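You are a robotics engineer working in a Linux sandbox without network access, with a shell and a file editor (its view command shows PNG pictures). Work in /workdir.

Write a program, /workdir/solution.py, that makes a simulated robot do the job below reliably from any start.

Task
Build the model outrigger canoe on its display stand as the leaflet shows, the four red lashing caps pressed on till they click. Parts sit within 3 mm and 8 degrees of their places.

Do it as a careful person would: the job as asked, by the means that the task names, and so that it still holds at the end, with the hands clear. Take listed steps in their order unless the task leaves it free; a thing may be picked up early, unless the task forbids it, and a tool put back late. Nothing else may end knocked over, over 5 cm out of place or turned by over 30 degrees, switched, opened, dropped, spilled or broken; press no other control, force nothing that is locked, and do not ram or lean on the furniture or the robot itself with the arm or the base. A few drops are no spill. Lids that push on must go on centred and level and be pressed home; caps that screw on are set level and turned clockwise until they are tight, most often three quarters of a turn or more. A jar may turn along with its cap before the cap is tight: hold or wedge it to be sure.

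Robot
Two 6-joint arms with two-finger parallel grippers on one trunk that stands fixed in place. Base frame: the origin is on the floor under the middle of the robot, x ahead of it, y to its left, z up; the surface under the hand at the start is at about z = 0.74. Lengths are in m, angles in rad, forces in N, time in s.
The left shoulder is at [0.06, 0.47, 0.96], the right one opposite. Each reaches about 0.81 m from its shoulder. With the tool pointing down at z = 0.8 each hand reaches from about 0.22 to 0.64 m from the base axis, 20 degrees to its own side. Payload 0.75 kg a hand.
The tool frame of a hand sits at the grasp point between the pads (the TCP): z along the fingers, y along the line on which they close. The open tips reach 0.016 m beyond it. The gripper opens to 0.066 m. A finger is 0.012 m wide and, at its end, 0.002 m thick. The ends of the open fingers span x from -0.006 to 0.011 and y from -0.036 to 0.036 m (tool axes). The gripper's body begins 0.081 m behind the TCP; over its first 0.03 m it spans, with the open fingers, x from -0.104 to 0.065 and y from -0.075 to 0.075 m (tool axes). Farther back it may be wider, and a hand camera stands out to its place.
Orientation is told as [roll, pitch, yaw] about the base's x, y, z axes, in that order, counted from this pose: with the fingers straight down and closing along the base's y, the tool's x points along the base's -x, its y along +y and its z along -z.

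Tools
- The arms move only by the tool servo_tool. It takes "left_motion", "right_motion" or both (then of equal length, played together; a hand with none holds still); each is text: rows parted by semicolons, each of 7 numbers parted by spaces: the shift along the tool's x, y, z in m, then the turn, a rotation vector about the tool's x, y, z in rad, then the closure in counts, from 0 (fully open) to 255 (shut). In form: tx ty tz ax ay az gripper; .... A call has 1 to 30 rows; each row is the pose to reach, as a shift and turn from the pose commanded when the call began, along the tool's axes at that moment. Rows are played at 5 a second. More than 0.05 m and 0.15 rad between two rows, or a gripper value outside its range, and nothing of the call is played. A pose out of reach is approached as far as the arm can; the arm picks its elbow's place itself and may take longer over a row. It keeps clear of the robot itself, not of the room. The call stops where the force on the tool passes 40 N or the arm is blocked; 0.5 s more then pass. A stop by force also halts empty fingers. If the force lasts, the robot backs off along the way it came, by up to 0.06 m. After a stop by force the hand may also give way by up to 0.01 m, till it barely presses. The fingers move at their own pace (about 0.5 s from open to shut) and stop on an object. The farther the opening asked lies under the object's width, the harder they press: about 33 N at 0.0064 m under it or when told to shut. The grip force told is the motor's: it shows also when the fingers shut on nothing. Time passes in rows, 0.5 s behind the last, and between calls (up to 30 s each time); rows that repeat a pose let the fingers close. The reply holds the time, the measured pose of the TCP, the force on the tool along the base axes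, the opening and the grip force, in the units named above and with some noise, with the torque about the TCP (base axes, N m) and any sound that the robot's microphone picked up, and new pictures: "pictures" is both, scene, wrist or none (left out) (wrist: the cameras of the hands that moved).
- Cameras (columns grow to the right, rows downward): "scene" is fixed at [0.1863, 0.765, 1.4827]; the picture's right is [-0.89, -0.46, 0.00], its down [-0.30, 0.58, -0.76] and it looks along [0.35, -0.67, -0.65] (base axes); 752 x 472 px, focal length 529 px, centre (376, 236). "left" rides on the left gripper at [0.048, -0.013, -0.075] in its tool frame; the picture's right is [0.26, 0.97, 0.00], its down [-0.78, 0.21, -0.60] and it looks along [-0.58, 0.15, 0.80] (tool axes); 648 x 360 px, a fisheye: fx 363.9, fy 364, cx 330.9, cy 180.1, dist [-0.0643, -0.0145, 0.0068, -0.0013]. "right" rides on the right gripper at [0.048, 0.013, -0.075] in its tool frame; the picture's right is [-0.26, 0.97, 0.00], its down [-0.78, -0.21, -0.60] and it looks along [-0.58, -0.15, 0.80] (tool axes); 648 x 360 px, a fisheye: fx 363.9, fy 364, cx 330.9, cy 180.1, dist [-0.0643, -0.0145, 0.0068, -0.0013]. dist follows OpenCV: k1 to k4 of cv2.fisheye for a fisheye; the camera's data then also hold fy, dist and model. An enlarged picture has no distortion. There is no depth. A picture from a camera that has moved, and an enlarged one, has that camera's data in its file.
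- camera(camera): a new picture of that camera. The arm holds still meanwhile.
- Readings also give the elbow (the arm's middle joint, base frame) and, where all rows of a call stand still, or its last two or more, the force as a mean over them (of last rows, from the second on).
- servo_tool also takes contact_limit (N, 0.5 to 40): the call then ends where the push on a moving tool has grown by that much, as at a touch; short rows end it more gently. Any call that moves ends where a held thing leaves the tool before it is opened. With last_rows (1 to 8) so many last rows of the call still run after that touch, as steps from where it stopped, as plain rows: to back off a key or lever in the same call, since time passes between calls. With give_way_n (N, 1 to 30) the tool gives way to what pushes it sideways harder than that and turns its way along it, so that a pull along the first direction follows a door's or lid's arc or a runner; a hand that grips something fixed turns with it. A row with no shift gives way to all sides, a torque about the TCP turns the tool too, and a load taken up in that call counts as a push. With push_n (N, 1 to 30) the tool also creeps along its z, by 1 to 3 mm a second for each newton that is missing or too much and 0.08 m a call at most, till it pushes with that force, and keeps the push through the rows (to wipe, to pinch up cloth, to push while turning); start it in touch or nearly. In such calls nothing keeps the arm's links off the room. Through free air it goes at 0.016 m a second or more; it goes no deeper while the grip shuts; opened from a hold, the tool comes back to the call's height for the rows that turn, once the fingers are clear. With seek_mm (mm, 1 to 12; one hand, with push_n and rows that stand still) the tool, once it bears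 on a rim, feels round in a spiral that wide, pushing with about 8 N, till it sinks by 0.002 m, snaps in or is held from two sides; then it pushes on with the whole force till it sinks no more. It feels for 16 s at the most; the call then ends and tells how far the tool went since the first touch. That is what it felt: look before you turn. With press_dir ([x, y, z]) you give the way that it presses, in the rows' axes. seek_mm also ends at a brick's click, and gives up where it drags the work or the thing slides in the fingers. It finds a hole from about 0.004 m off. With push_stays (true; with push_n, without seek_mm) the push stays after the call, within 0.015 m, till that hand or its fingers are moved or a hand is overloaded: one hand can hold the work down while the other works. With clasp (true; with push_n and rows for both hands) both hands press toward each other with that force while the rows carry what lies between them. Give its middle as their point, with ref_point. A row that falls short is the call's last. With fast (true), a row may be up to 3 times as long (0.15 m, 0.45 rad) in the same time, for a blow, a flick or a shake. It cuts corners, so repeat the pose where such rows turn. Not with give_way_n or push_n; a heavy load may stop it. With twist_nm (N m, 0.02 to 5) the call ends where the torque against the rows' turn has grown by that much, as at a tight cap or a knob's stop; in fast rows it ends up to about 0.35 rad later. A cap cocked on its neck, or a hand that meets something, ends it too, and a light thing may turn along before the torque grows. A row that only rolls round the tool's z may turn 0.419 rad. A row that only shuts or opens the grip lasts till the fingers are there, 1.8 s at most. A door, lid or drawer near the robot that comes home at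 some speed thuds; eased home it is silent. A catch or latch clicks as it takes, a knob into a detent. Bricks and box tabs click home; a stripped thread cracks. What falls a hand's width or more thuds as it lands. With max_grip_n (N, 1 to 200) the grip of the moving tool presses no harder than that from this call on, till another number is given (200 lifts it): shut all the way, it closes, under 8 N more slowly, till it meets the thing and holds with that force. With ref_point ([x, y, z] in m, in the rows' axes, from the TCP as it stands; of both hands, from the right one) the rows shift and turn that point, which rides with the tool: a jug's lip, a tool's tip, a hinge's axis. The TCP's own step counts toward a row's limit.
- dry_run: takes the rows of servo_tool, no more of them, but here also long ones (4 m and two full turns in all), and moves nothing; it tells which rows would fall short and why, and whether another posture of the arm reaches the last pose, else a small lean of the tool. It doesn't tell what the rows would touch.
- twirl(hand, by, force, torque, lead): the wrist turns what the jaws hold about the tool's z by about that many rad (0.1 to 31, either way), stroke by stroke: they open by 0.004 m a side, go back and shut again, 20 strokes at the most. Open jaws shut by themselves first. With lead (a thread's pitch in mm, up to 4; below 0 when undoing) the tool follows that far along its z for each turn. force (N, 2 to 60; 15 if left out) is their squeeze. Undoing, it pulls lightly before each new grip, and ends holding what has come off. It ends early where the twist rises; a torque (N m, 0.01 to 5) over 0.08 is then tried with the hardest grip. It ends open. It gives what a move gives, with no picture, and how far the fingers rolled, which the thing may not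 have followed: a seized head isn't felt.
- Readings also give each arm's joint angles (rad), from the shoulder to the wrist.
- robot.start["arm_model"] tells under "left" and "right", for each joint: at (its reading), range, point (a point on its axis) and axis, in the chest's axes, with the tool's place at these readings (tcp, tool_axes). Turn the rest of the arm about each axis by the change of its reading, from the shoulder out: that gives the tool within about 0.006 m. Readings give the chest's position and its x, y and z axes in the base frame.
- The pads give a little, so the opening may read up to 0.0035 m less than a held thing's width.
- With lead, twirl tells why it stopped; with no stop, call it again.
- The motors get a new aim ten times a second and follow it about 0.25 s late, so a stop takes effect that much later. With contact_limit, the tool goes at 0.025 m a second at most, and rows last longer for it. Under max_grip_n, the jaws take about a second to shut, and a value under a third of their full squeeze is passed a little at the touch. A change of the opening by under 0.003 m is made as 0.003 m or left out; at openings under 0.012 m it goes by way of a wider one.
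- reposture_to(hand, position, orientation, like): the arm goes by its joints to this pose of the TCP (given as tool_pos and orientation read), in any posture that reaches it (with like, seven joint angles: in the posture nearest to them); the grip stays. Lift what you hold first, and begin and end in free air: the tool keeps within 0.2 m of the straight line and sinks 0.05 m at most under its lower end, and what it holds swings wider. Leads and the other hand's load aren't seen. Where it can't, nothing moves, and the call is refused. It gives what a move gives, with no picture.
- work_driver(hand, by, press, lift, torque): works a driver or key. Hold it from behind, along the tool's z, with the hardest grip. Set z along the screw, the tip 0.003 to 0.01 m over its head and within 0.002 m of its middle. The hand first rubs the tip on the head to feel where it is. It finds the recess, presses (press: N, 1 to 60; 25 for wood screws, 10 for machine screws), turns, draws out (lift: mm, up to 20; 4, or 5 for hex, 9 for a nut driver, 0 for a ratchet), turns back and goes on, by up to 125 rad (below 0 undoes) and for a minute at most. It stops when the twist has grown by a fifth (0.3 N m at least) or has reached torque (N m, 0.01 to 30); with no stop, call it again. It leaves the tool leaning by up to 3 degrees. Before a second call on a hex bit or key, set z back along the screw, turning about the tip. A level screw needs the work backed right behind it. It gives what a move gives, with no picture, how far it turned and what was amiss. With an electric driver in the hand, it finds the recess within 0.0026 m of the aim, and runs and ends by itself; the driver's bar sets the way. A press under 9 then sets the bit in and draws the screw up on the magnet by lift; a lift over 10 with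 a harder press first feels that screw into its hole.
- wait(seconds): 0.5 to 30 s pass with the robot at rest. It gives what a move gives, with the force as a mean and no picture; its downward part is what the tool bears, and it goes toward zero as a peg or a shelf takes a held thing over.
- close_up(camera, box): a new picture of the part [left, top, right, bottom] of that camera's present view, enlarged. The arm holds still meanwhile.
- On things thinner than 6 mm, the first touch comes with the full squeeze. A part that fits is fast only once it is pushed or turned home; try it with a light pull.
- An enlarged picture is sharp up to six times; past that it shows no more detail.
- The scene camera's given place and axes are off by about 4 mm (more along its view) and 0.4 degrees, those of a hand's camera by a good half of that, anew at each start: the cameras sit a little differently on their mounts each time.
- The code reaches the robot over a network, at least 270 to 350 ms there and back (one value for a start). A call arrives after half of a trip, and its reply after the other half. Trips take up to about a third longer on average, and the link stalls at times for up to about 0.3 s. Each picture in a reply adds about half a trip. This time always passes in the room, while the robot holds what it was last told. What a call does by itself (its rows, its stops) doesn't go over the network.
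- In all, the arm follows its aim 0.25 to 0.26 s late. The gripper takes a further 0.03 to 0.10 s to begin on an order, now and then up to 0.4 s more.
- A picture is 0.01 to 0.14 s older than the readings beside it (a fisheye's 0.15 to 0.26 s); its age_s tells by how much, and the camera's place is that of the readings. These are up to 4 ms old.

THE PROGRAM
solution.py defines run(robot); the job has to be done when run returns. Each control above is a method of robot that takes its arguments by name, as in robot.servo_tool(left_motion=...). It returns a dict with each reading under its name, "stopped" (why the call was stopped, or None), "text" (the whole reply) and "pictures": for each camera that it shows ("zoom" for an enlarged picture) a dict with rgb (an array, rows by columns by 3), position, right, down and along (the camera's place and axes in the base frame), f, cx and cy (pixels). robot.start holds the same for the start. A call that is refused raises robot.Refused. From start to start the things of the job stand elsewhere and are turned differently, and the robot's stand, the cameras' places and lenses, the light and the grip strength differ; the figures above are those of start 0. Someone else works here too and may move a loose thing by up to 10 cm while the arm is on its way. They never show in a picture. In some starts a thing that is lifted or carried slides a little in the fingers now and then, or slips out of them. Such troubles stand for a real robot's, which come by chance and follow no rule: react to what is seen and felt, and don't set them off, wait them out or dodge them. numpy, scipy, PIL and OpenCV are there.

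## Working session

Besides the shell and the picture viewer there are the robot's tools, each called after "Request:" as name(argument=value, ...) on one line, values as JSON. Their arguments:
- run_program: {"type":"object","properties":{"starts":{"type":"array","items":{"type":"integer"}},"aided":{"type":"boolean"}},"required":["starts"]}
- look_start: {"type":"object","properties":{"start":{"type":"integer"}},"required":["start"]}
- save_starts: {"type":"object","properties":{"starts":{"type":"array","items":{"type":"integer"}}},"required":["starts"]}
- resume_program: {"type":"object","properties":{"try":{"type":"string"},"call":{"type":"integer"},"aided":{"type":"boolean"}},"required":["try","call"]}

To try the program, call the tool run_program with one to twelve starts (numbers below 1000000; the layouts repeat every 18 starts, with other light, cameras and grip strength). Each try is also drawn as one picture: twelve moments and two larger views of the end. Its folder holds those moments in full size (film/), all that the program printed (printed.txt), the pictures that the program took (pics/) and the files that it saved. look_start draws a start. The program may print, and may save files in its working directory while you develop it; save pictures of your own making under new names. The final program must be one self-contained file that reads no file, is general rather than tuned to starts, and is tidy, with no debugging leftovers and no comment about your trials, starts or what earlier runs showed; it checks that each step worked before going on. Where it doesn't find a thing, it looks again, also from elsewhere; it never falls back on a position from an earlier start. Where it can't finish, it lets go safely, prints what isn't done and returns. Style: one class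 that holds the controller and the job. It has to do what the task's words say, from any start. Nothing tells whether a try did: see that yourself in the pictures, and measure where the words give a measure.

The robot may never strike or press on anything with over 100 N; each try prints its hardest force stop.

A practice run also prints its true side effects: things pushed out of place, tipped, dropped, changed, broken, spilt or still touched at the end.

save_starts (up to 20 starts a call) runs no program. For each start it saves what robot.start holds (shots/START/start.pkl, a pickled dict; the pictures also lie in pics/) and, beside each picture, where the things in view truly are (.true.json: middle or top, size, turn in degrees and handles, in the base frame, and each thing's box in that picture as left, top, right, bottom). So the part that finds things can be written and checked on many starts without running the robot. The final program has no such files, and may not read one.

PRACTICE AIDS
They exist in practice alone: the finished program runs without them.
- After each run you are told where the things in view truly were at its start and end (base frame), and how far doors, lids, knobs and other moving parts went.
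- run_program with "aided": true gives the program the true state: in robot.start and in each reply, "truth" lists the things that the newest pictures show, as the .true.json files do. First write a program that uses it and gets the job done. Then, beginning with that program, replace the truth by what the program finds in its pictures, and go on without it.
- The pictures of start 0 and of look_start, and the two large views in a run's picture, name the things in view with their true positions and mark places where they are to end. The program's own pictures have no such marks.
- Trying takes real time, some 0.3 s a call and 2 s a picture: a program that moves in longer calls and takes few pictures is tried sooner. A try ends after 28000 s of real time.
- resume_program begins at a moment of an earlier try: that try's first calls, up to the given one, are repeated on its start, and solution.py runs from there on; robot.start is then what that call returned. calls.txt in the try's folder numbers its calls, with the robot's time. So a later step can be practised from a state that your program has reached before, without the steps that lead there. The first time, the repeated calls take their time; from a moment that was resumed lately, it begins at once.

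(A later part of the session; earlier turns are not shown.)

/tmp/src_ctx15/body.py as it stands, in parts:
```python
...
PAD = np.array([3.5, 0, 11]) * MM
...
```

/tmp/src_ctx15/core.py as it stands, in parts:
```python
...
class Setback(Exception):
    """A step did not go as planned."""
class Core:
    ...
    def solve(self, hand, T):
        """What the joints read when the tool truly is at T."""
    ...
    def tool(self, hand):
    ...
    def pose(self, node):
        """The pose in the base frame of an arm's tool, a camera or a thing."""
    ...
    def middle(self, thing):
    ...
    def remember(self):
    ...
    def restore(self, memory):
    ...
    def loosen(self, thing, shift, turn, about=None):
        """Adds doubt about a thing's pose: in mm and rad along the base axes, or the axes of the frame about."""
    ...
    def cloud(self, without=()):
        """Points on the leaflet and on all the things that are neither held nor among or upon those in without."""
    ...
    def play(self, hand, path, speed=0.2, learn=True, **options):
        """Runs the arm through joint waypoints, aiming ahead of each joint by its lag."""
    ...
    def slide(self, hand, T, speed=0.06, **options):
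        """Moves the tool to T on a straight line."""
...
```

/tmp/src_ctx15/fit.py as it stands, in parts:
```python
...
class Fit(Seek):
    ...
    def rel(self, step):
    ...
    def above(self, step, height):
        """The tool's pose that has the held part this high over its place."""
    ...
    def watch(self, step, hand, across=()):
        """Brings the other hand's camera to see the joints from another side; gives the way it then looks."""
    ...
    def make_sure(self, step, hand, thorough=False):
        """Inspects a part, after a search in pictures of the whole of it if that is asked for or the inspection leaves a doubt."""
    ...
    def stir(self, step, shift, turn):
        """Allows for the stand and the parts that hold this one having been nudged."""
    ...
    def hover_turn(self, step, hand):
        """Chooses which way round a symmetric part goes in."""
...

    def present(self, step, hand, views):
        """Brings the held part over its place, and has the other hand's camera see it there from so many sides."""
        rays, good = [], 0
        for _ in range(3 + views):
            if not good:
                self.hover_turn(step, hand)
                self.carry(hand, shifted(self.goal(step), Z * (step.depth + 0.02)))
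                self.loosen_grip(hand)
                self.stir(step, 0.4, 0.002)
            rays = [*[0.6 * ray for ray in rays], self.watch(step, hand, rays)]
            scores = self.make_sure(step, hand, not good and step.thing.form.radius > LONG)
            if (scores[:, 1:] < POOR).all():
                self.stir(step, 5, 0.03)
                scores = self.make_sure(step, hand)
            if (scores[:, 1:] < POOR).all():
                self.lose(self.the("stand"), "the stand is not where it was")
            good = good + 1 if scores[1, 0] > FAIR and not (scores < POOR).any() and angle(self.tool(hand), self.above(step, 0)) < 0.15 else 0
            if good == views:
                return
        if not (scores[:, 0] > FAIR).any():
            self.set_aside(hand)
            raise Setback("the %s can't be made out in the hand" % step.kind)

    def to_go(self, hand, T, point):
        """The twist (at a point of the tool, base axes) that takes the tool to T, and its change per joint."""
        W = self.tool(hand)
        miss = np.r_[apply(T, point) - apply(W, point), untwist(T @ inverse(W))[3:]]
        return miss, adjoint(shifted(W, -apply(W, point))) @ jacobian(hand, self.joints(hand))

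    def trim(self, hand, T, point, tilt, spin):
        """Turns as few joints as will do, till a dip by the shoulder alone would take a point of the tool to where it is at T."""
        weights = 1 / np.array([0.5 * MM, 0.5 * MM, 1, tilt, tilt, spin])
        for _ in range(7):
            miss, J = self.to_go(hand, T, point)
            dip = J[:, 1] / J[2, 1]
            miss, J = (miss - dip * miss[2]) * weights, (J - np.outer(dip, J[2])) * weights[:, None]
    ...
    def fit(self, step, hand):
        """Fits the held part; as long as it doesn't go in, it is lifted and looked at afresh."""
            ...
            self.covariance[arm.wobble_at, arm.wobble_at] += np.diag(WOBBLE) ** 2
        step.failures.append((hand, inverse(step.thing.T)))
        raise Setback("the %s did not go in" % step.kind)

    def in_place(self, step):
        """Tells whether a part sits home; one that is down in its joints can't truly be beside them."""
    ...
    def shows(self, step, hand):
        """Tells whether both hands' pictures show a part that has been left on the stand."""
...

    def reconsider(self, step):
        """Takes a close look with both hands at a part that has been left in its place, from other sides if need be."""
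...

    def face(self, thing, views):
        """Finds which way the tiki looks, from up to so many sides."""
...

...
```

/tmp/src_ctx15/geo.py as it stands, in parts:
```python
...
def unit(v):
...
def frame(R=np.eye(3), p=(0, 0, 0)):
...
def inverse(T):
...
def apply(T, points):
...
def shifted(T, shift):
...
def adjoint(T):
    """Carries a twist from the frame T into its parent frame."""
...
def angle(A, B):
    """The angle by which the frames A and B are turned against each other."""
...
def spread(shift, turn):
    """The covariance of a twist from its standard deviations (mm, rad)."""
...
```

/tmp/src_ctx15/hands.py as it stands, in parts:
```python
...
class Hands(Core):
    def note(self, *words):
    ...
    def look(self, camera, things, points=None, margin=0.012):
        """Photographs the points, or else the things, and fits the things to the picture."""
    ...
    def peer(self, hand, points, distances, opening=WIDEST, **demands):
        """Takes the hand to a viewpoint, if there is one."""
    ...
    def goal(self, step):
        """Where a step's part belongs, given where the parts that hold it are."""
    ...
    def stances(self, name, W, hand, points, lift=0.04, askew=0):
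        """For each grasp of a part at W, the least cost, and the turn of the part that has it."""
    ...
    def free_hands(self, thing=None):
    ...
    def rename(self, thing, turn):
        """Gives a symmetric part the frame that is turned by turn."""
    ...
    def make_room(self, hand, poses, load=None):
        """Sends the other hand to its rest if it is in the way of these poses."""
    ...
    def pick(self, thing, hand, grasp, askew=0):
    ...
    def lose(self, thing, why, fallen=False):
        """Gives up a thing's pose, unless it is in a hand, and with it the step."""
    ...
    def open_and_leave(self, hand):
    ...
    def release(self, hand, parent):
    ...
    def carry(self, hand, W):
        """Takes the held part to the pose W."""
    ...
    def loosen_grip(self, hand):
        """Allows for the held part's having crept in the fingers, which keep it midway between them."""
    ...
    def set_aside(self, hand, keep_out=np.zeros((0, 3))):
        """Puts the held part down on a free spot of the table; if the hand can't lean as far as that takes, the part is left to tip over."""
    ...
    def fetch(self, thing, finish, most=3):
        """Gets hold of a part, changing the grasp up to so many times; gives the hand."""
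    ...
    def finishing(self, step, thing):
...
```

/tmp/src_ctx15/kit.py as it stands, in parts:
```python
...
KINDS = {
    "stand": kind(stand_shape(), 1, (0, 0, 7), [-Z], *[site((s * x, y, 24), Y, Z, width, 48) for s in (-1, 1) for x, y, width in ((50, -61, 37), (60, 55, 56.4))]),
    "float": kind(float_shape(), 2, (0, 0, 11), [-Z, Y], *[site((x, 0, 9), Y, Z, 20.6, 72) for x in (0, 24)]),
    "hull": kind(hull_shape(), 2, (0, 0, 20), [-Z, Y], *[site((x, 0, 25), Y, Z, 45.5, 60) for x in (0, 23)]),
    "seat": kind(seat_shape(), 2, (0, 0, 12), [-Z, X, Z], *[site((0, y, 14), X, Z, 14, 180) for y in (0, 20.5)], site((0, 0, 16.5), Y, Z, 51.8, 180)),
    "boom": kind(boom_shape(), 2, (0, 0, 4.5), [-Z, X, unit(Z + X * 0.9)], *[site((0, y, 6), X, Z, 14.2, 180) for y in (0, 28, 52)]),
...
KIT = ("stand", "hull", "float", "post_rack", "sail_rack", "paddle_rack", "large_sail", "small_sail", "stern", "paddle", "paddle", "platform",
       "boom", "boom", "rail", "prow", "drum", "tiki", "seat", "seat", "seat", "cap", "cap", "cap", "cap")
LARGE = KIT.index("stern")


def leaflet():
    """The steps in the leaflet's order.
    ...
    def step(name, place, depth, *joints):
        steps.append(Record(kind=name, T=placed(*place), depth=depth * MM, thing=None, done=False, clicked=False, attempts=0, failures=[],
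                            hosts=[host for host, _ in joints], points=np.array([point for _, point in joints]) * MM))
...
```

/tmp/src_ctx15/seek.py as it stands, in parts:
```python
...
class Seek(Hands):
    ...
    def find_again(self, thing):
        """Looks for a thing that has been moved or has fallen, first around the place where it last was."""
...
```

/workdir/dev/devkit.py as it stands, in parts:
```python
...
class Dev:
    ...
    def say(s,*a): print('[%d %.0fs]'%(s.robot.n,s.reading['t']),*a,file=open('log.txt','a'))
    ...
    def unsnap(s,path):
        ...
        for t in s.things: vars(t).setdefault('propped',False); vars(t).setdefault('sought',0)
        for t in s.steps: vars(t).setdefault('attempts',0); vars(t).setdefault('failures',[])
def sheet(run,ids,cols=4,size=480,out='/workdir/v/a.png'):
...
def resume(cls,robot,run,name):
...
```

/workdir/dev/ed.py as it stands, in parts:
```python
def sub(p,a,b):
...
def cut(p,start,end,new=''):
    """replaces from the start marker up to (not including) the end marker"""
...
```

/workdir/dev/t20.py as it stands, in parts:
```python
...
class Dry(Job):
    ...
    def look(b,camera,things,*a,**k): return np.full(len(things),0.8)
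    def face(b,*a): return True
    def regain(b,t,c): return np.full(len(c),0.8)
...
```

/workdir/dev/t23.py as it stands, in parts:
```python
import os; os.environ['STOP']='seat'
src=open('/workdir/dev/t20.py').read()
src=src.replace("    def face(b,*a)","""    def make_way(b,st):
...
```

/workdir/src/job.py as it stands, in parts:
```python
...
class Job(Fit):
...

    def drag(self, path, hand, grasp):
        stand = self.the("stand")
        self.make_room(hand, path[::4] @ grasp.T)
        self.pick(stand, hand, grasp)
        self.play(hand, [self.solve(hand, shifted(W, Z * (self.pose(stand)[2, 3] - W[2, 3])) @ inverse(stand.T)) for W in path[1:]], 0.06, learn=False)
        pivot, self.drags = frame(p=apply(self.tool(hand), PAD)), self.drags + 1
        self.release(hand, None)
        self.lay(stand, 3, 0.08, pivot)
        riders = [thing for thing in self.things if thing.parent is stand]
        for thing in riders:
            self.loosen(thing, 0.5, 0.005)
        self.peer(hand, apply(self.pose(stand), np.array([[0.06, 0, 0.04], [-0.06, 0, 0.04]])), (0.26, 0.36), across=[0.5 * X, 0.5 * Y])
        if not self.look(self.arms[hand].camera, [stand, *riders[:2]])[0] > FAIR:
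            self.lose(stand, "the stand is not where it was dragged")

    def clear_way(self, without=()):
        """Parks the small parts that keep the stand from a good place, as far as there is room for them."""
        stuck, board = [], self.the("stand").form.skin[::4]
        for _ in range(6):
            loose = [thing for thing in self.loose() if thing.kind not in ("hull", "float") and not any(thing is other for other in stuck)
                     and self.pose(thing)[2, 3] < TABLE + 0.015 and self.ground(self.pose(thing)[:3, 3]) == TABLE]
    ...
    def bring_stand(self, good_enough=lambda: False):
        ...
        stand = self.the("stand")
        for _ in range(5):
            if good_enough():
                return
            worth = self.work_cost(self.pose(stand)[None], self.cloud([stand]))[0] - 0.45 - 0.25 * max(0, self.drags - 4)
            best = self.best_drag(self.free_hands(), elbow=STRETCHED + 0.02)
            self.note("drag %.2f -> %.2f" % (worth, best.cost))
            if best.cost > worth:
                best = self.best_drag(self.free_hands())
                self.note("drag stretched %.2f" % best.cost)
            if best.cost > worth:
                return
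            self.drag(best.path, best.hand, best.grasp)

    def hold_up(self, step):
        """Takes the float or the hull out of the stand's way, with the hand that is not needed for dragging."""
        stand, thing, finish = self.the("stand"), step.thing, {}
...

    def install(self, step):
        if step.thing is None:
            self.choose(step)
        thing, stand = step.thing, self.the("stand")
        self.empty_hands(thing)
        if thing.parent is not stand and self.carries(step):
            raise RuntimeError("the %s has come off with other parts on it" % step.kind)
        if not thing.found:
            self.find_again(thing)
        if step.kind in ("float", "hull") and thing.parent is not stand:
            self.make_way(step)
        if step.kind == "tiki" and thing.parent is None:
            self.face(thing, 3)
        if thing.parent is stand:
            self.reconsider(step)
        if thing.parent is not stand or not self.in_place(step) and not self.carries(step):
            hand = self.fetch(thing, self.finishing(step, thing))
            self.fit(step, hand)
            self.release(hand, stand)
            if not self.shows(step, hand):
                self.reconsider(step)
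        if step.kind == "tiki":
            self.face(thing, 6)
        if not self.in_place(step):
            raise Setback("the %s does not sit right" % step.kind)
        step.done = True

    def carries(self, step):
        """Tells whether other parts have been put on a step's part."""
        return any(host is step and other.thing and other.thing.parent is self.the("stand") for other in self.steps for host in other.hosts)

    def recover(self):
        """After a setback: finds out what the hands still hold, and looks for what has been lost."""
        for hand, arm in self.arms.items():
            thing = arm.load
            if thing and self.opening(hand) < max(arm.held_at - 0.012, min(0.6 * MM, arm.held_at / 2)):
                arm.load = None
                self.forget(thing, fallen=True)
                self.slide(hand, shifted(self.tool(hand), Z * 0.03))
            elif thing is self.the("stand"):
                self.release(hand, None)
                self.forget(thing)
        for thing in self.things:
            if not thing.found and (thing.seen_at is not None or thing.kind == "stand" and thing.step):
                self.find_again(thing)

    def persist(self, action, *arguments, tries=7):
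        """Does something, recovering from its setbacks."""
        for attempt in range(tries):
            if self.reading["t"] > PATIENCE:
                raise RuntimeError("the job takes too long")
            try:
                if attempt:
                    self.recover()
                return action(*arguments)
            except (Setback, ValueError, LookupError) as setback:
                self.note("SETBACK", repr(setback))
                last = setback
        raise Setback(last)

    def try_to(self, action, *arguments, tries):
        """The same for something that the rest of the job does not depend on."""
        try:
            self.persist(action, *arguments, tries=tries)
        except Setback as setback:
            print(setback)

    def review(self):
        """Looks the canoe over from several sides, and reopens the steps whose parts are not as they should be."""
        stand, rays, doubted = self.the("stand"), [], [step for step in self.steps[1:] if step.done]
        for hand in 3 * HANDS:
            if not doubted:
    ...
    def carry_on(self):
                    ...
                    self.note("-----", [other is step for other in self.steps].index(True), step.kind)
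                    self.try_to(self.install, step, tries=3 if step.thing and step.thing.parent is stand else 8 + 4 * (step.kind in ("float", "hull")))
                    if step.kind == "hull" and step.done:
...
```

```bash
cd /workdir; export OMP_NUM_THREADS=1 OPENBLAS_NUM_THREADS=1; export PYTHONPATH=$PYTHONPATH:/workdir/dev; python - <<'E'
from ed import *
cut('src/job.py','        for _ in range(5):\n            if good_enough():','    def hold_up(','''        for _ in range(5):
            self.recheck()
            if good_enough():
                return
            worth = self.work_cost(self.pose(stand)[None], self.cloud([stand]))[0] - 0.45 - 0.25 * max(0, self.drags - 4)
            for elbow in (STRETCHED + 0.02, STRETCHED - 0.03, 0):
                best = self.best_drag(self.free_hands(), elbow=elbow)
                self.note("drag %.2f -> %.2f at %.2f" % (worth, best.cost, elbow))
                if best.cost < worth:
                    break
            else:
                return
            self.drag(best.path, best.hand, best.grasp)

''')
cut('src/job.py','    def drag(self, path, hand, grasp):','    def clear_way(','''    def drag(self, path, hand, grasp):
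        stand = self.the("stand")
        riders = [thing for thing in self.things if thing.parent is stand]
        self.make_room(hand, path[::4] @ grasp.T)
        for thing in riders:
            thing.step.suspect = thing.step.done
            self.loosen(thing, [2, 0.5, 2], 0.015, self.pose(thing))
        self.pick(stand, hand, grasp)
        self.play(hand, [self.solve(hand, shifted(W, Z * (self.pose(stand)[2, 3] - W[2, 3])) @ inverse(stand.T)) for W in path[1:]], 0.06, learn=False)
        pivot, self.drags = frame(p=apply(self.tool(hand), PAD)), self.drags + 1
        self.release(hand, None)
        self.lay(stand, 3, 0.08, pivot)
        self.peer(hand, apply(self.pose(stand), np.array([[0.06, 0, 0.04], [-0.06, 0, 0.04]])), (0.26, 0.36), across=[0.5 * X, 0.5 * Y])
        if not self.look(self.arms[hand].camera, [stand, *riders[:2]])[0] > FAIR:
            self.lose(stand, "the stand is not where it was dragged")

''')
cut('src/job.py','    def install(self, step):','    def carries(','''    def install(self, step):
        if step.thing is None:
            self.choose(step)
        thing, stand = step.thing, self.the("stand")
        if thing.parent is stand:
            self.reconsider(step)
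        elif self.carries(step):
            raise RuntimeError("the %s has come off with other parts on it" % step.kind)
        if thing.parent is not stand or not self.in_place(step):
            self.empty_hands(thing)
            if not self.carries(step):
                self.place(step)
            elif step.hosts[0].thing is stand:
                self.reseat(step)
        if step.kind == "tiki":
            self.face(thing, 6)
        if not self.in_place(step):
            raise Setback("the %s does not sit right" % step.kind)
        step.done = True

    def place(self, step):
        """Takes a step's part from wherever it is to its place."""
        thing, stand = step.thing, self.the("stand")
        if not thing.found:
            self.find_again(thing)
        if step.kind in ("float", "hull") and thing.parent is not stand:
            self.make_way(step)
        if step.kind == "tiki" and thing.parent is None:
            self.face(thing, 3)
        hand = self.fetch(thing, self.finishing(step, thing))
        self.fit(step, hand)
        self.release(hand, stand)
        if not self.shows(step, hand):
            self.reconsider(step)

    def recheck(self):
        """Looks again at the parts that may have been knocked out of their places, and puts them right."""
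        for step in self.steps:
            if step.suspect:
                step.suspect = step.done = False
                self.note("recheck", step.kind)
                self.try_to(self.install, step, tries=6)

''')
sub('src/kit.py','done=False, clicked=False,','done=False, suspect=False, clicked=False,')
sub('dev/devkit.py',"vars(t).setdefault('failures',[])","vars(t).setdefault('failures',[]); vars(t).setdefault('suspect',False)")
E
```

```text
(no output)
```

```bash
cd /workdir; export OMP_NUM_THREADS=1 OPENBLAS_NUM_THREADS=1; export PYTHONPATH=$PYTHONPATH:/workdir/dev; python - <<'E'
from ed import *
sub('src/job.py','''    def install(self, step):
        if step.thing is None:
''','''    def install(self, step):
        self.recheck()
        if step.thing is None:
''')
sub('src/job.py','''            if not self.carries(step):
                self.place(step)
            elif step.hosts[0].thing is stand:
                self.reseat(step)
''','''            if not self.carries(step):
                self.place(step)
            elif step.kind in BOATS:
                self.reseat(step)
                self.reconsider(step)
''')
sub('src/job.py','if step.kind in ("float", "hull") and thing.parent is not stand:','if step.kind in BOATS and thing.parent is not stand:')
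sub('src/job.py','8 + 4 * (step.kind in ("float", "hull"))','8 + 4 * (step.kind in BOATS)')
sub('src/job.py','if thing.kind not in ("hull", "float") and','if thing.kind not in BOATS and')
sub('src/kit.py','LARGE = KIT.index("stern")\n','LARGE = KIT.index("stern")\n# The parts that lie in the stand\'s cradles.\nBOATS = ("float", "hull")\n')
cut('src/job.py','    def carries(self, step):','    def recover(','')
sub('src/job.py','''        stand, rays, doubted = self.the("stand"), [], [step for step in self.steps[1:] if step.done]
''','''        for step in self.steps:
            step.suspect |= step.done and step.kind in BOATS
        self.recheck()
        stand, rays, doubted = self.the("stand"), [], [step for step in self.steps[1:] if step.done and step.kind not in BOATS]
''')
cut('src/fit.py','    def reconsider(self, step):','    def face(','''    def carries(self, step):
        """Tells whether other parts have been put on a step's part."""
        return any(host is step and other.thing and other.thing.parent is self.the("stand") for other in self.steps for host in other.hosts)

    def rock(self):
        """Allows for the canoe as a whole having shifted in its cradles."""
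        J, keel = np.zeros((len(self.covariance), 6)), self.goal(self.steps[2])
        for thing in self.things:
            if thing.parent is self.the("stand") and thing.kind != "paddle":
                J[thing.at] = adjoint(inverse(self.pose(thing)) @ keel)
        self.covariance += J @ spread([1.5, 1, 1.5], [0.03, 0.01, 0.015]) @ J.T

    def reconsider(self, step):
        """Takes a close look with the free hands at a part that has been left in its place, from other sides if need be."""
        points, seen = np.array([self.middle(step.thing), *apply(self.pose(step.thing), step.points)]), []
        low = [0.8 * Z] * (step.kind in BOATS)
        if low and self.carries(step):
            self.rock()
        for _ in range(3):
            rays = []
            for hand in sorted(self.free_hands(), key=lambda hand: norm(SHOULDER[hand] - points[0])):
                self.peer(hand, points, np.add((0.18, 0.34), step.thing.form.radius / 2), across=rays + low, unlike=seen, without=[step.thing])
                rays.append(unit(points[0] - self.pose(self.arms[hand].camera)[:3, 3]))
            if self.shows(step, hand):
                return
            seen = [0.6 * ray for ray in rays]
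        self.lose(step.thing, "the %s has left its place" % step.kind, fallen=True)

    def haul(self, hand, T):
        """Takes the tool to T against a light drag, by aiming beyond it; gives how far beyond."""
        beyond = 0 * Z
        for _ in range(6):
            self.slide(hand, shifted(T, beyond), 0.03, learn=False)
            miss = (apply(T, PAD) - apply(self.tool(hand), PAD)) * [1, 1, 0]
            self.note("   haul", (beyond * 1e3).round(1), ((apply(T, PAD) - apply(self.tool(hand), PAD)) * 1e3).round(1))
            if norm(miss) < 0.7 * MM:
                break
            beyond = np.clip(beyond + 0.7 * miss, -0.008, 0.008)
        return beyond

    def reseat(self, step):
        """Sets the float or the hull back into its cradles with all that is on it, holding it by itself or by one of its caps."""
        handles = [other.thing for other in self.steps if other is step or other.kind == "cap" and other.done and other.hosts[0] is step]
        home, options = self.goal(step) @ inverse(self.pose(step.thing)), []
        for thing, hand in itertools.product(handles, HANDS):
            costs, turns = self.stances(thing.kind, self.pose(thing), hand, self.cloud([thing]), 0.01)
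            way, best = apply(home, self.middle(thing)) - self.middle(thing), costs.argmin()
            options.append(Record(cost=costs[best] - norm(way) / (2 * MM), thing=thing, hand=hand, way=way, grasp=KINDS[thing.kind].grasps[best], turn=turns[best]))
        hold, memory = min(options, key=lambda option: option.cost), self.remember()
        self.note("reseat", step.kind, self.rel(step), [(o.thing.kind, o.hand, round(o.cost, 1)) for o in options], (hold.way * 1e3).round(1))
        if np.isinf(hold.cost):
            raise Setback("no way to take hold of the %s" % step.kind)
        try:
            self.rename(hold.thing, KINDS[hold.thing.kind].turns[hold.turn])
            self.pick(hold.thing, hold.hand, hold.grasp)
            T = shifted(self.tool(hold.hand), hold.way)
            for along in np.array([0, 1, -1, 2, -2]) * MM:
                over = shifted(T, self.goal(step)[:3, 0] * along)
                beyond = self.haul(hold.hand, shifted(over, Z * max(6 * MM, MM - hold.way[2])))
                self.slide(hold.hand, shifted(over, beyond - Z * 2 * MM), 0.02, learn=False)
                self.note("  set", along, ((apply(self.tool(hold.hand), PAD) - apply(over, PAD)) * 1e3).round(1))
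                if (apply(self.tool(hold.hand), PAD) - apply(over, PAD))[2] < 1.5 * MM:
                    break
        finally:
            self.restore(memory)
            if self.arms[hold.hand].load:
                self.open_and_leave(hold.hand)

''')
cut('src/fit.py','    def present(self, step, hand, views):','    def to_go(','''    def present(self, step, hand, views):
        """Brings the held part over its place, and has the other hand's camera see it there from so many sides."""
        rays, good, shown = [], 0, np.nan
        for _ in range(3 + views):
            if not good:
                self.hover_turn(step, hand)
                self.carry(hand, shifted(self.goal(step), Z * (step.depth + 0.02)))
                self.loosen_grip(hand)
                self.stir(step, 0.4, 0.002)
            rays = [*[0.6 * ray for ray in rays], self.watch(step, hand, rays)]
            scores = self.make_sure(step, hand, not good and step.thing.form.radius > LONG)
            if (scores[:, 1:] < POOR).all():
                self.stir(step, 5, 0.03)
                scores = self.make_sure(step, hand)
            if (scores[:, 1:] < POOR).all():
                self.doubt(step.hosts)
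                self.lose(self.the("stand"), "the stand is not where it was")
            good = good + 1 if scores[1, 0] > FAIR and not (scores < POOR).any() and angle(self.tool(hand), self.above(step, 0)) < 0.15 else 0
            shown = np.fmax(shown, np.fmax(*scores[:, 1:]))
            if good == views:
                return
        if (shown < POOR).any():
            self.doubt(step.hosts)
            raise Setback("what is to hold the %s is not in its place" % step.kind)
        if not (scores[:, 0] > FAIR).any():
            self.set_aside(hand)
            raise Setback("the %s can't be made out in the hand" % step.kind)

    @staticmethod
    def doubt(steps):
        """Marks parts that have been put in place as needing another look."""
        for step in steps:
            step.suspect |= step.done and step.kind != "stand"

''')
sub('src/fit.py','''        step.failures.append((hand, inverse(step.thing.T)))
''','''        step.failures.append((hand, inverse(step.thing.T)))
        self.doubt(step.hosts)
''')
sub('src/job.py','''        for step in self.steps:
            step.suspect |= step.done and step.kind in BOATS
''','''        self.doubt(self.steps[1:3])
''')
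sub('src/job.py','''        for thing in riders:
            thing.step.suspect = thing.step.done
            self.loosen(''','''        self.doubt(thing.step for thing in riders)
        for thing in riders:
            self.loosen(''')
E
grep -n "BOATS\|doubt(" src/*.py | cut -c1-150; echo "046_start57 step20" > dev/resume.txt; cat solution.py; tail -45 runs/046_start57/log.txt | cut -c1-150
```

```text
src/fit.py:98:                self.doubt(step.hosts)
src/fit.py:105:            self.doubt(step.hosts)
src/fit.py:112:    def doubt(steps):
src/fit.py:249:        self.doubt(step.hosts)
src/fit.py:281:        low = [0.8 * Z] * (step.kind in BOATS)
src/job.py:63:        self.doubt(thing.step for thing in riders)
src/job.py:79:            loose = [thing for thing in self.loose() if thing.kind not in BOATS and not any(thing is other for other in stuck)
src/job.py:183:            elif step.kind in BOATS:
src/job.py:197:        if step.kind in BOATS and thing.parent is not stand:
src/job.py:253:        self.doubt(self.steps[1:3])
src/job.py:255:        stand, rays, doubted = self.the("stand"), [], [step for step in self.steps[1:] if step.done and step.kind not in BOATS]
src/job.py:297:                    self.try_to(self.install, step, tries=3 if step.thing and step.thing.parent is stand else 8 + 4 * (step.kind in BOA
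src/kit.py:83:BOATS = ("float", "hull")
import sys; sys.path.insert(0,'/workdir/dev')
from exp6 import run
[1226 2220s]   down 10.5 [ 0.9 -1.2 11.6 -0.5 -0.5  0.5] 12.3
[1229 2223s]   insp [0.62 0.77] [0.48 0.76] rel [-2.7 -0.9 12.8  0.7 -0.1  0. ]
[1229 2223s]   down 6.5 [-1.7  0.3 11.4  0.1  0.3 -0. ] 12.8
[1231 2223s]   insp [0.63 0.74] [0.49 0.63] rel [-1.  -0.7 12.7  0.1 -0.5  1.8]
[1233 2223s]   REGAIN small_sail [0.59 0.77] [0.53 0.75] [  0.4   0.3   1.4  -0.7   5.7 -27.4]
[1235 2223s]   insp [0.6  0.74] [0.55 0.73] rel [-1.7 -0.8 13.9  0.1 -0.2  0.3]
[1237 2223s]   insp [0.64 0.81] [0.58 0.77] rel [-2.3 -0.8 14.6  0.7 -0.6  0.4]
[1242 2235s]   REGAIN small_sail [0.6  0.81] [0.6  0.81] [-0.3  0.2 -0.1  4.6  3.7  3.2]
[1244 2235s]   insp [0.61 0.83] [0.61 0.79] rel [ 0.3 -1.8 33.2 -0.2  0.2  0.1]
[1247 2240s]   insp [0.62 0.84] [0.63 0.72] rel [ 0.3 -1.6 33.3 -0.1  0.3  0.1]
[1251 2244s]   insp [0.59 0.82] [0.57 0.69] rel [-0.5 -0.7 17.4  0.1 -0.  -0. ]
[1253 2248s]   trimmed 2 [-0.6 -0.3  0.   0.2 -0.2  0.1] 5.0
[1256 2250s]   insp [0.38 0.8 ] [0.64 0.66] rel [-0.2 -1.6  8.2 -0.4  0.7 -0.1]
[1256 2250s]   down 10.5 [ 1.6 -1.6  8.2 -0.7 -0.5 -0.1] 8.2
[1259 2253s]   insp [0.6  0.84] [0.7  0.69] rel [-0.2  0.2  8.9  0.4  0.3  0.4]
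[1259 2253s]   down 6.5 [-0.4 -0.2  8.4  0.   0.   0.3] 8.9
[1262 2256s]   insp [0.65 0.81] [0.67 0.68] rel [ 0.  -0.1  1.5  0.2  0.1  0.1]
[1262 2256s]   down 2.5 [ 0.2 -0.6  1.6 -0.3 -0.3 -0. ] 1.5
[1265 2259s]   insp [0.63 0.8 ] [0.69 0.64] rel [-0.3  0.3  0.1  0.1  0.5  0. ]
[1265 2259s]   down -1.5 [-0.5  0.3 -0.6 -0.1  0.2 -0.1] 0.1
[1267 2259s]   insp [0.54 0.83] [0.69 0.63] rel [-0.1  0.8  0.3  0.2  0.7  1. ]
[1271 2265s]   REGAIN small_sail [0.53 0.82] [0.45 0.75] [ -0.   -0.6  -0.6 -10.8  43.6  -3.6]
[1273 2265s]   insp [0.51 0.86] [0.63 0.69] rel [-0.   0.6 -0.3 -0.5  3.3  0.8]
[1277 2276s] review float 0.73 [-0.9  0.   1.4 -0.1  0.4 -0.6]
[1278 2276s] review hull 0.75 [-0.9 -1.9  0.2 -1.1  0.3 -0.7]
[1279 2276s] review seat 0.64 [ 0.7  2.  -1.2  1.5  0.2  0.4]
[1280 2276s] review seat 0.76 [ 1.6  0.3 -1.   1.4 -2.   0.8]
[1281 2276s] review seat 0.61 [ 0.6  0.3 -1.1  1.5  0.6  0.8]
[1282 2276s] review boom 0.66 [ 0.6  2.  -0.2  0.   0.8 -0.3]
[1283 2276s] review boom 0.69 [-1.2  1.4  0.6  0.2  0.5 -0.5]
[1284 2276s] review cap 0.74 [ 0.4  2.  -1.2  1.4 -0.8  0.4]
[1285 2276s] review cap 0.77 [ 0.2  0.1 -0.7  0.6 -0.4 -0.4]
[1286 2276s] review cap 0.81 [ 0.5  0.4 -1.   0.1 -1.1 -0.3]
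[1287 2276s] review cap 0.81 [-0.6  0.2 -1.2  0.2 -0.8 -0.3]
[1288 2276s] review platform 0.83 [-0.5 -1.3  0.6  0.2  0.   0. ]
[1289 2276s] review tiki 0.7 [ 0.5 -0.3  0.5 -0.7 -0.4  0.1]
[1290 2276s] review drum 0.79 [-0.5 -0.2  0.1 -0.5  0.3  0.1]
[1291 2276s] review prow 0.76 [-0.2  0.4  0.4  1.3 -3.5 -0.1]
[1292 2276s] review stern nan [2.1 3.1 0.5 0.5 3.4 0.3]
[1293 2276s] review paddle nan [ 1.3  0.2 -1.5 -0.   0.1  0. ]
[1294 2276s] review paddle 0.71 [ 0.4  0.2 -0.6  1.7 -3.9 -0.2]
[1295 2276s] review large_sail 0.79 [-0.1 -0.4 -0.3  0.7  3.   0.7]
[1296 2276s] review small_sail 0.83 [-0.3  1.  -1.  -0.4  3.   0.7]
[1300 2298s] review stern 0.75 [ 1.9  0.3  1.2 -0.   3.3  0.3]
[1301 2298s] review paddle 0.7 [ 1.4  0.  -1.2 -0.1 -0.1  0.2]
```

```bash
cd /workdir/dev; export OMP_NUM_THREADS=1 OPENBLAS_NUM_THREADS=1; export PYTHONPATH=$PYTHONPATH:/workdir/dev; (python t20.py 1,11 > /tmp/a.txt 2>&1 & python t20.py 5,10 > /tmp/b.txt 2>&1; wait); cat /tmp/a.txt /tmp/b.txt | cut -c1-500
cat > t24.py <<'E'
"""offline: reseat options at the end of the job"""
src=open('/workdir/dev/t20.py').read()
src=src.replace("    def face(b,*a)","""    def review(b):
        for i in (1,2):
            st=b.steps[i]; T=st.thing.T; st.thing.T=T@frame(p=np.array([0.003,0,0.004])); b.verbose=True
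            note=b.note; b.note=lambda *a: a[0]=='reseat' and print(b.k,a[1],[(x,y[0],float(z)) for x,y,z in a[3]])
            try: b.reseat(st)
            except Setback as e: print(e)
            st.thing.T=T; b.verbose=False; del b.note
    def face(b,*a)""")
exec(src)
E
(python t24.py 3,11 > /tmp/a.txt 2>&1 & python t24.py 16,10 > /tmp/b.txt 2>&1; wait); cat /tmp/a.txt /tmp/b.txt | cut -c1-300
```

```text
1 76s sim 1162 [445.  46.] -90 undone 0 park seat|seat 4.73 H|seat 2.33 R|boom 2.98 H|blind prow|stern 3.50 H|blind paddle|large_sail 6.42 H|large_sail 3.98 H|small_sail 5.96 H|blind small_sail
11 52s sim 1007 [385.  19.] 90 undone 0 boom 2.52 H|prow 4.20 H|blind paddle|large_sail 4.10 H
5 90s sim 1247 [395.  49.] -90 undone 0 float 5.80 R|park cap|hull 4.13 R|park boom|askew boom 0.7|seat 5.16 R|boom 2.53 H|park large_sail|prow 3.03 H|prow 7.10 H|askew prow -0.7|prow 3.73 H|stern 3.54 H|blind paddle|large_sail 3.90 H|small_sail 4.59 H
10 57s sim 1025 [385.  25.] -90 undone 0 park cap|boom 2.72 H|prow 6.07 H|prow 3.58 H|stern 3.60 H|blind paddle|small_sail 3.90 H
3 float [('float', 'l', inf), ('float', 'r', inf), ('cap', 'l', -2.4), ('cap', 'r', -2.6), ('cap', 'l', -2.6), ('cap', 'r', -2.1)]
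3 hull [('hull', 'l', inf), ('hull', 'r', inf), ('cap', 'l', -2.1), ('cap', 'r', -2.3), ('cap', 'l', inf), ('cap', 'r', inf)]
3 62s sim 1240 [385.  30.] -90 undone 0 park cap|park boom|seat 5.42 R|askew seat 0.3|boom 2.57 H|park small_sail|park large_sail|prow 3.34 H|prow 2.40 H|prow 6.44 H|prow 3.59 H|stern 3.58 H|blind paddle|large_sail 3.95 H|small_sail 7.06 H|small_sail 3.30 H
11 float [('float', 'l', inf), ('float', 'r', inf), ('cap', 'l', -2.6), ('cap', 'r', inf), ('cap', 'l', inf), ('cap', 'r', -2.5)]
11 hull [('hull', 'l', inf), ('hull', 'r', inf), ('cap', 'l', -2.3), ('cap', 'r', -2.2), ('cap', 'l', inf), ('cap', 'r', inf)]
11 50s sim 995 [385.  19.] 90 undone 0 boom 2.52 H|prow 4.20 H|blind paddle|large_sail 4.10 H
16 float [('float', 'l', inf), ('float', 'r', inf), ('cap', 'l', -2.1), ('cap', 'r', -2.6), ('cap', 'l', -2.6), ('cap', 'r', -2.5)]
16 hull [('hull', 'l', inf), ('hull', 'r', inf), ('cap', 'l', -0.7), ('cap', 'r', -2.3), ('cap', 'l', inf), ('cap', 'r', inf)]
16 61s sim 1107 [385. -34.] -90 undone 0 park seat|park cap|rake prow right [-0.046 -0.024 -0.   ] [ 0.687 -0.151  0.755] 0.025|SETBACK Setback('the prow has been drawn nearer')|prow 6.52 H|askew prow -0.7|stern 3.50 H|paddle 3.71 H|small_sail 4.01 H
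10 float [('float', 'l', inf), ('float', 'r', inf), ('cap', 'l', -2.3), ('cap', 'r', -2.6), ('cap', 'l', -2.6), ('cap', 'r', -2.1)]
10 hull [('hull', 'l', inf), ('hull', 'r', inf), ('cap', 'l', -2.1), ('cap', 'r', -2.3), ('cap', 'l', inf), ('cap', 'r', inf)]
10 55s sim 1040 [385.  25.] -90 undone 0 park cap|boom 2.72 H|prow 6.07 H|prow 3.58 H|stern 3.60 H|blind paddle|small_sail 3.90 H
```

Request:
resume_program(try="046_start57", call=1273)

```text
start 57: the program ran to its end; ended at 2363 s after 55 calls; force stops 0; side effects: none; picture: runs/047_start57/film.png
truly, at the start (base frame, m): canoe display stand middle [0.577, 0.109, 0.758], turned -98.0 degrees; canoe hull middle [0.368, 0.1, 0.769], turned -90.0 degrees; outrigger float middle [0.432, 0.1, 0.769], turned -86.0 degrees; outrigger boom middle [0.534, -0.158, 0.749], turned -98.0 degrees; outrigger boom middle [0.657, -0.235, 0.749], turned -84.0 degrees; canoe seat middle [0.38, -0.253, 0.751], turned -76.0 degrees; canoe seat middle [0.395, -0.439, 0.751], turned 6.0 degrees; canoe seat middle [0.682, -0.152, 0.751], turned 67.0 degrees; bamboo platform middle [0.614, -0.37, 0.753], turned 33.0 degrees; tiki figure middle [0.38, 0.562, 0.764], turned -90.0 degrees; little drum middle [0.305, 0.268, 0.755], turned 92.0 degrees; carved prow middle [0.551, 0.402, 0.746], turned -114.0 degrees; tall stern post middle [0.51, 0.512, 0.791], turned -90.0 degrees; paddle middle [0.435, 0.5, 0.799], turned -90.0 degrees; paddle middle [0.435, 0.42, 0.799], turned -90.0 degrees; large beige sail middle [0.61, 0.493, 0.873], turned -90.0 degrees
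truly, at the end (base frame, m): canoe display stand middle [0.386, 0.03, 0.758], turned -86.0 degrees; canoe hull middle [0.439, 0.034, 0.791], turned -87.0 degrees; outrigger float middle [0.324, 0.026, 0.791], turned -87.0 degrees; outrigger boom middle [0.387, -0.055, 0.811], turned -86.0 degrees; outrigger boom middle [0.377, 0.115, 0.811], turned 94.0 degrees; canoe seat middle [0.441, -0.013, 0.799], turned 93.0 degrees; canoe seat middle [0.439, 0.033, 0.799], turned -87.0 degrees; canoe seat middle [0.436, 0.079, 0.799], turned -87.0 degrees; bamboo platform middle [0.382, 0.03, 0.821], turned 94.0 degrees; tiki figure middle [0.379, 0.066, 0.845], turned -84.0 degrees; little drum middle [0.383, -0.005, 0.836], turned -99.0 degrees; carved prow middle [0.426, 0.239, 0.809], turned -87.0 degrees; tall stern post middle [0.451, -0.158, 0.833], turned -87.0 degrees; paddle middle [0.371, 0.161, 0.809], turned 94.0 degrees; paddle middle [0.389, -0.098, 0.809], turned -86.0 degrees; large beige sail middle [0.432, 0.114, 0.915], turned -87.0 degrees
The canoe is built.
not done [] cpu 13 real 116 ['203320']
```

```bash
cd /workdir; cat runs/047_start57/log.txt | cut -c1-220
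```

```text
[1273 2265s] recheck float
[1273 2265s] recheck hull
[1278 2282s]   insp [0.81 0.66] [0.8  0.74] rel [-0.2 -2.4 -0.  -2.1  0.3 -1.2]
[1282 2296s]   insp [0.81 0.55] [0.72 0.55] rel [-2.6 -1.4  5.  -0.5 -0.2 -0.9]
[1282 2296s] reseat float [-2.6 -1.4  5.  -0.5 -0.2 -0.9] [('float', 'left', np.float64(inf)), ('float', 'right', np.float64(inf)), ('cap', 'left', np.float64(-3.0)), ('cap', 'right', np.float64(-3.1)), ('cap', 'left', n
[1284 2302s]   sighted cap [0.849]
[1286 2304s]   sighted cap [0.828 0.667 0.844]
[1289 2309s] grip cap right 14.1 15.6
[1290 2310s]    haul [0. 0. 0.] [ 2.  -1.1  0.8]
[1291 2311s]    haul [ 1.4 -0.8  0. ] [ 1.3 -0.   0.8]
[1292 2312s]    haul [ 2.3 -0.8  0. ] [-1.2 -0.2  0.3]
[1293 2313s]    haul [ 1.5 -0.9  0. ] [-1.7  1.2 -0.1]
[1294 2314s]    haul [ 0.3 -0.1  0. ] [-0.1  0.1 -0.2]
[1295 2316s]   set 0.0 [-0.2 -0.5  0.2]
[1301 2323s]   insp [0.76 0.56] [0.7  0.56] rel [-0.1 -0.7 -0.3  0.2 -0.1 -0.3]
[1306 2336s] review seat 0.75 [-0.4  1.1 -0.1  0.9 -0.2  0.4]
[1307 2336s] review seat 0.82 [ 1.1 -0.9  0.1  0.9 -2.   0.7]
[1308 2336s] review seat 0.76 [ 0.3 -0.8 -0.2  0.9  0.7  0.5]
[1309 2336s] review boom 0.67 [ 1.1  0.4  0.1  0.1  0.9 -0.4]
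[1310 2336s] review boom 0.73 [ 0.5 -1.   0.8  0.3  0.5 -0.1]
[1311 2336s] review cap 0.32 [ 0.2  0.9  0.4  0.8 -0.8  0.2]
[1312 2336s] review cap 0.75 [ 0.  -0.9 -0.7 -0.1 -0.6 -0.5]
[1313 2336s] review cap 0.74 [ 0.1  0.1 -1.2  0.3 -1.1 -0.7]
[1314 2336s] review cap 0.77 [ 0.2 -0.2 -1.1  0.2 -0.8  0.2]
[1315 2336s] review platform 0.72 [-0.6 -0.  -0.   0.6 -0.2 -0.2]
[1316 2336s] review tiki 0.67 [-0.1  0.1  0.3 -0.6 -0.1  0.9]
[1317 2336s] review drum 0.76 [-1.5 -0.2  0.3 -0.6 -0.2 -0.1]
[1318 2336s] review stern 0.62 [ 2.3  0.   1.2  0.3  3.4 -0. ]
[1319 2336s] review paddle 0.67 [ 1.3  0.  -1.7  0.1 -0.   0.1]
[1320 2336s] review paddle 0.67 [-0.2 -0.  -1.2  1.1 -4.3  0. ]
[1321 2336s] review large_sail 0.72 [-0.4 -0.  -0.5  1.1  3.3  0.8]
[1322 2336s] review small_sail 0.8 [-0.2 -0.4  0.2 -0.7  3.2  0.2]
[1326 2357s] review cap 0.73 [ 0.6  0.1 -0.4  1.1 -0.8 -0. ]
[1327 2357s] review prow 0.63 [-0.5 -0.1  0.6  1.1 -3.6 -0.2]
```

```bash
cd /workdir; cat > dev/exp7.py <<'E'
from exp6 import *
def knock(b,i,way):
    th=b.steps[i].thing; o=[]
    for h in HANDS:
        c,t=b.stances('cap',b.pose(th),h,b.cloud([th]),0.01); o.append((c.min(),h,c.argmin(),t[c.argmin()]))
    c,h,g,t=min(o); m=b.remember(); b.rename(th,KINDS['cap'].turns[t]); b.pick(th,h,KINDS['cap'].grasps[g])
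    T=shifted(b.tool(h),b.pose(b.the('stand'))[:3,:3]@(np.array(way)*MM))
    b.slide(h,shifted(b.tool(h),Z*0.007),0.03,learn=False); be=b.haul(h,shifted(T,Z*0.007)); b.slide(h,shifted(T,be+Z*0.003),0.03,learn=False)
    b.restore(m); b.open_and_leave(h)
def run(robot):
    b=resume(Exp,robot,'046_start57','step20')
    try:
        b.review()
        for ks in ([(8,(3.5,0,0))],[(10,(-3,0,0)),(8,(-3.5,0,0))],[(11,(7,2,0))],[(8,(-6,3,0)),(10,(-5,0,0))]):
            b.say('KNOCK',ks)
            for i,way in ks: knock(b,i,way)
            b.say('REVIEW'); b.try_to(b.review,tries=3); b.say('undone',[i for i,s in enumerate(b.steps) if not s.done])
            for s in b.steps: s.done=True
    except Exception as e: b.say(traceback.format_exc())
    b.finish()
E
printf "import sys; sys.path.insert(0,'/workdir/dev')\nfrom exp7 import run\n" > solution.py
```

```text
(no output)
```

Request:
resume_program(try="046_start57", call=1273)

```text
start 57: the program ran to its end; ended at 2738 s after 262 calls; force stops 0; side effects: none; picture: runs/048_start57/film.png
truly, at the start (base frame, m): canoe display stand middle [0.577, 0.109, 0.758], turned -98.0 degrees; canoe hull middle [0.368, 0.1, 0.769], turned -90.0 degrees; outrigger float middle [0.432, 0.1, 0.769], turned -86.0 degrees; outrigger boom middle [0.534, -0.158, 0.749], turned -98.0 degrees; outrigger boom middle [0.657, -0.235, 0.749], turned -84.0 degrees; canoe seat middle [0.38, -0.253, 0.751], turned -76.0 degrees; canoe seat middle [0.395, -0.439, 0.751], turned 6.0 degrees; canoe seat middle [0.682, -0.152, 0.751], turned 67.0 degrees; bamboo platform middle [0.614, -0.37, 0.753], turned 33.0 degrees; tiki figure middle [0.38, 0.562, 0.764], turned -90.0 degrees; little drum middle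 [0.305, 0.268, 0.755], turned 92.0 degrees; carved prow middle [0.551, 0.402, 0.746], turned -114.0 degrees; tall stern post middle [0.51, 0.512, 0.791], turned -90.0 degrees; paddle middle [0.435, 0.5, 0.799], turned -90.0 degrees; paddle middle [0.435, 0.42, 0.799], turned -90.0 degrees; large beige sail middle [0.61, 0.493, 0.873], turned -90.0 degrees
truly, at the end (base frame, m): canoe display stand middle [0.387, 0.022, 0.758], turned -87.0 degrees; canoe hull middle [0.442, 0.025, 0.791], turned -87.0 degrees; outrigger float middle [0.326, 0.019, 0.791], turned -87.0 degrees; outrigger boom middle [0.388, -0.063, 0.811], turned -87.0 degrees; outrigger boom middle [0.379, 0.107, 0.811], turned 93.0 degrees; canoe seat middle [0.444, -0.02, 0.799], turned 93.0 degrees; canoe seat middle [0.441, 0.025, 0.799], turned -87.0 degrees; canoe seat middle [0.438, 0.071, 0.799], turned -87.0 degrees; bamboo platform middle [0.384, 0.022, 0.821], turned 93.0 degrees; tiki figure middle [0.382, 0.058, 0.845], turned -85.0 degrees; little drum middle [0.386, -0.013, 0.836], turned -99.0 degrees; carved prow middle [0.429, 0.231, 0.809], turned -87.0 degrees; tall stern post middle [0.453, -0.167, 0.833], turned -87.0 degrees; paddle middle [0.374, 0.153, 0.809], turned 94.0 degrees; paddle middle [0.388, -0.106, 0.809], turned -87.0 degrees; large beige sail middle [0.436, 0.105, 0.915], turned -87.0 degrees
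The canoe is built.
```

```bash
cd /workdir; grep -v "review [a-z]\|sighted" runs/048_start57/log.txt | sed 's/\[(.*)\] //' | cut -c1-130
```

```text
[1273 2265s] recheck float
[1273 2265s] recheck hull
[1278 2282s]   insp [0.81 0.66] [0.77 0.72] rel [-0.3 -2.4  0.  -2.   0.2 -1.1]
[1282 2296s]   insp [0.82 0.53] [0.69 0.53] rel [-2.6 -1.6  4.7 -0.6 -0.  -0.9]
[1282 2296s] reseat float [-2.6 -1.6  4.7 -0.6 -0.  -0.9] [ 2.5 -2.5 -4.7]
[1290 2310s] grip cap right 14.1 15.6
[1291 2311s]    haul [0. 0. 0.] [ 1.8 -1.   0.9]
[1292 2312s]    haul [ 1.3 -0.7  0. ] [ 0.8  0.2 -1.2]
[1293 2313s]    haul [ 1.8 -0.5  0. ] [-2.   1.   0.7]
[1294 2314s]    haul [0.4 0.2 0. ] [-1.1  0.   0.7]
[1295 2315s]    haul [-0.3  0.2  0. ] [ 0.1 -0.9  0.5]
[1296 2316s]    haul [-0.3 -0.4  0. ] [ 0.3 -0.8  0.8]
[1297 2318s]   set 0.0 [-0.3  0.3 -0.6]
[1303 2325s]   insp [0.76 0.56] [0.71 0.59] rel [-1.  -0.8 -0.5  0.1 -0.1 -0.1]
[1328 2360s] KNOCK [(8, (3.5, 0, 0))]
[1337 2376s] grip cap right 14.8 15.6
[1339 2380s]    haul [0. 0. 0.] [ 3.1 -1.6  5.1]
[1340 2381s]    haul [ 2.2 -1.1  0. ] [ 2.8 -1.5  4.7]
[1341 2383s]    haul [ 4.2 -2.2  0. ] [ 0.9 -2.1  2.3]
[1342 2384s]    haul [ 4.8 -3.7  0. ] [ 0.7 -1.3  4.3]
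[1343 2386s]    haul [ 5.3 -4.6  0. ] [1.9 1.1 5.1]
[1344 2387s]    haul [ 6.6 -3.9  0. ] [-0.6  1.7  3.1]
   !! 1345 servo_tool {'heard': 'pop'}
[1347 2392s] REVIEW
[1347 2392s] recheck float
[1347 2392s] recheck hull
[1351 2401s]   insp [0.74 0.56] [0.77 0.68] rel [ 0.5  1.  -0.7  0.1 -0.   1. ]
[1355 2408s]   insp [0.81 0.64] [0.74 0.67] rel [-0.4 -0.8  0.4 -2.4 -0.2  0.6]
[1382 2441s] undone []
[1382 2441s] KNOCK [(10, (-3, 0, 0)), (8, (-3.5, 0, 0))]
[1389 2456s] grip cap right 14.1 15.6
[1391 2459s]    haul [0. 0. 0.] [0.7 2.9 1.2]
[1392 2461s]    haul [0.5 2.  0. ] [0.3 1.2 1.1]
[1393 2462s]    haul [0.8 2.9 0. ] [-0.9  0.1  1. ]
[1394 2463s]    haul [0.1 3.  0. ] [-1.7 -1.9  0.9]
[1395 2464s]    haul [-1.   1.7  0. ] [ 0.4 -1.1  3.3]
[1396 2465s]    haul [-0.8  0.9  0. ] [ 1.  -0.9  1.7]
[1405 2479s] grip cap right 13.9 15.6
[1407 2482s]    haul [0. 0. 0.] [ 0.9  0.4 -1.5]
[1408 2483s]    haul [0.6 0.3 0. ] [ 0.1 -0.7 -1.5]
[1411 2487s] REVIEW
[1411 2487s] recheck float
[1411 2487s] recheck hull
[1415 2500s]   insp [0.82 0.67] [0.81 0.64] rel [ 0.3 -0.1 -0.3 -0.2 -0.1  0.7]
[1419 2509s]   insp [0.79 0.6 ] [0.75 0.6 ] rel [-1.6 -0.8 -0.5 -1.5 -0.2  0.4]
[1460 2587s] undone [8]
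[1460 2587s] KNOCK [(11, (7, 2, 0))]
[1468 2605s] grip cap left 13.7 15.6
[1470 2608s]    haul [0. 0. 0.] [-0.4 -4.9  1.6]
[1471 2609s]    haul [-0.3 -3.4  0. ] [-0.6 -0.6  1.7]
[1472 2610s]    haul [-0.7 -3.8  0. ] [-0.8  0.1  1.8]
[1473 2612s]    haul [-1.2 -3.7  0. ] [-0.9  0.6  1.4]
[1474 2613s]    haul [-1.9 -3.3  0. ] [-0.1  0.6  1.3]
[1477 2617s] REVIEW
[1477 2617s] recheck float
[1477 2617s] recheck hull
[1482 2632s]   insp [0.78  nan] [0.8  0.62] rel [ 1.4  0.1 -1.1 -0.  -0.1  0.6]
[1486 2641s]   insp [0.8  0.57] [0.77 0.59] rel [ 0.6 -0.5 -0.3 -1.7 -0.2  0.1]
[1530 2718s] undone [8]
[1530 2718s] KNOCK [(8, (-6, 3, 0)), (10, (-5, 0, 0))]
[1533 2726s]   REGAIN cap [0.32] [0.38] [ 0. -0. -0. -0. -0.  0.]
[1533 2726s] Traceback (most recent call last):
  File "/workdir/dev/exp7.py", line 16, in run
    for i,way in ks: knock(b,i,way)
                     ~~~~~^^^^^^^^^
  File "/workdir/dev/exp7.py", line 6, in knock
    c,h,g,t=min(o); m=b.remember(); b.rename(th,KINDS['cap'].turns[t]); b.pick(th,h,KINDS['cap'].grasps[g])
                                                                        ~~~~~~^^^^^^^^^^^^^^^^^^^^^^^^^^^^^
  File "/workdir/src/hands.py", line 309, in pick
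    ~~~~~~~~~~~~^^^^^^^^^^^^^^^^^^^
    self.lose(thing, "the %s is not where it was" % thing.kind)
    ~~~~~~~~~^^^^^^^^^^^^^^^^^^^^^^^^^^^^^^^^^^^^^^^^^^^^^^^^^^
  File "/workdir/src/hands.py", line 345, in lose
    raise Setback(why)
core.Setback: the cap is not where it was
```

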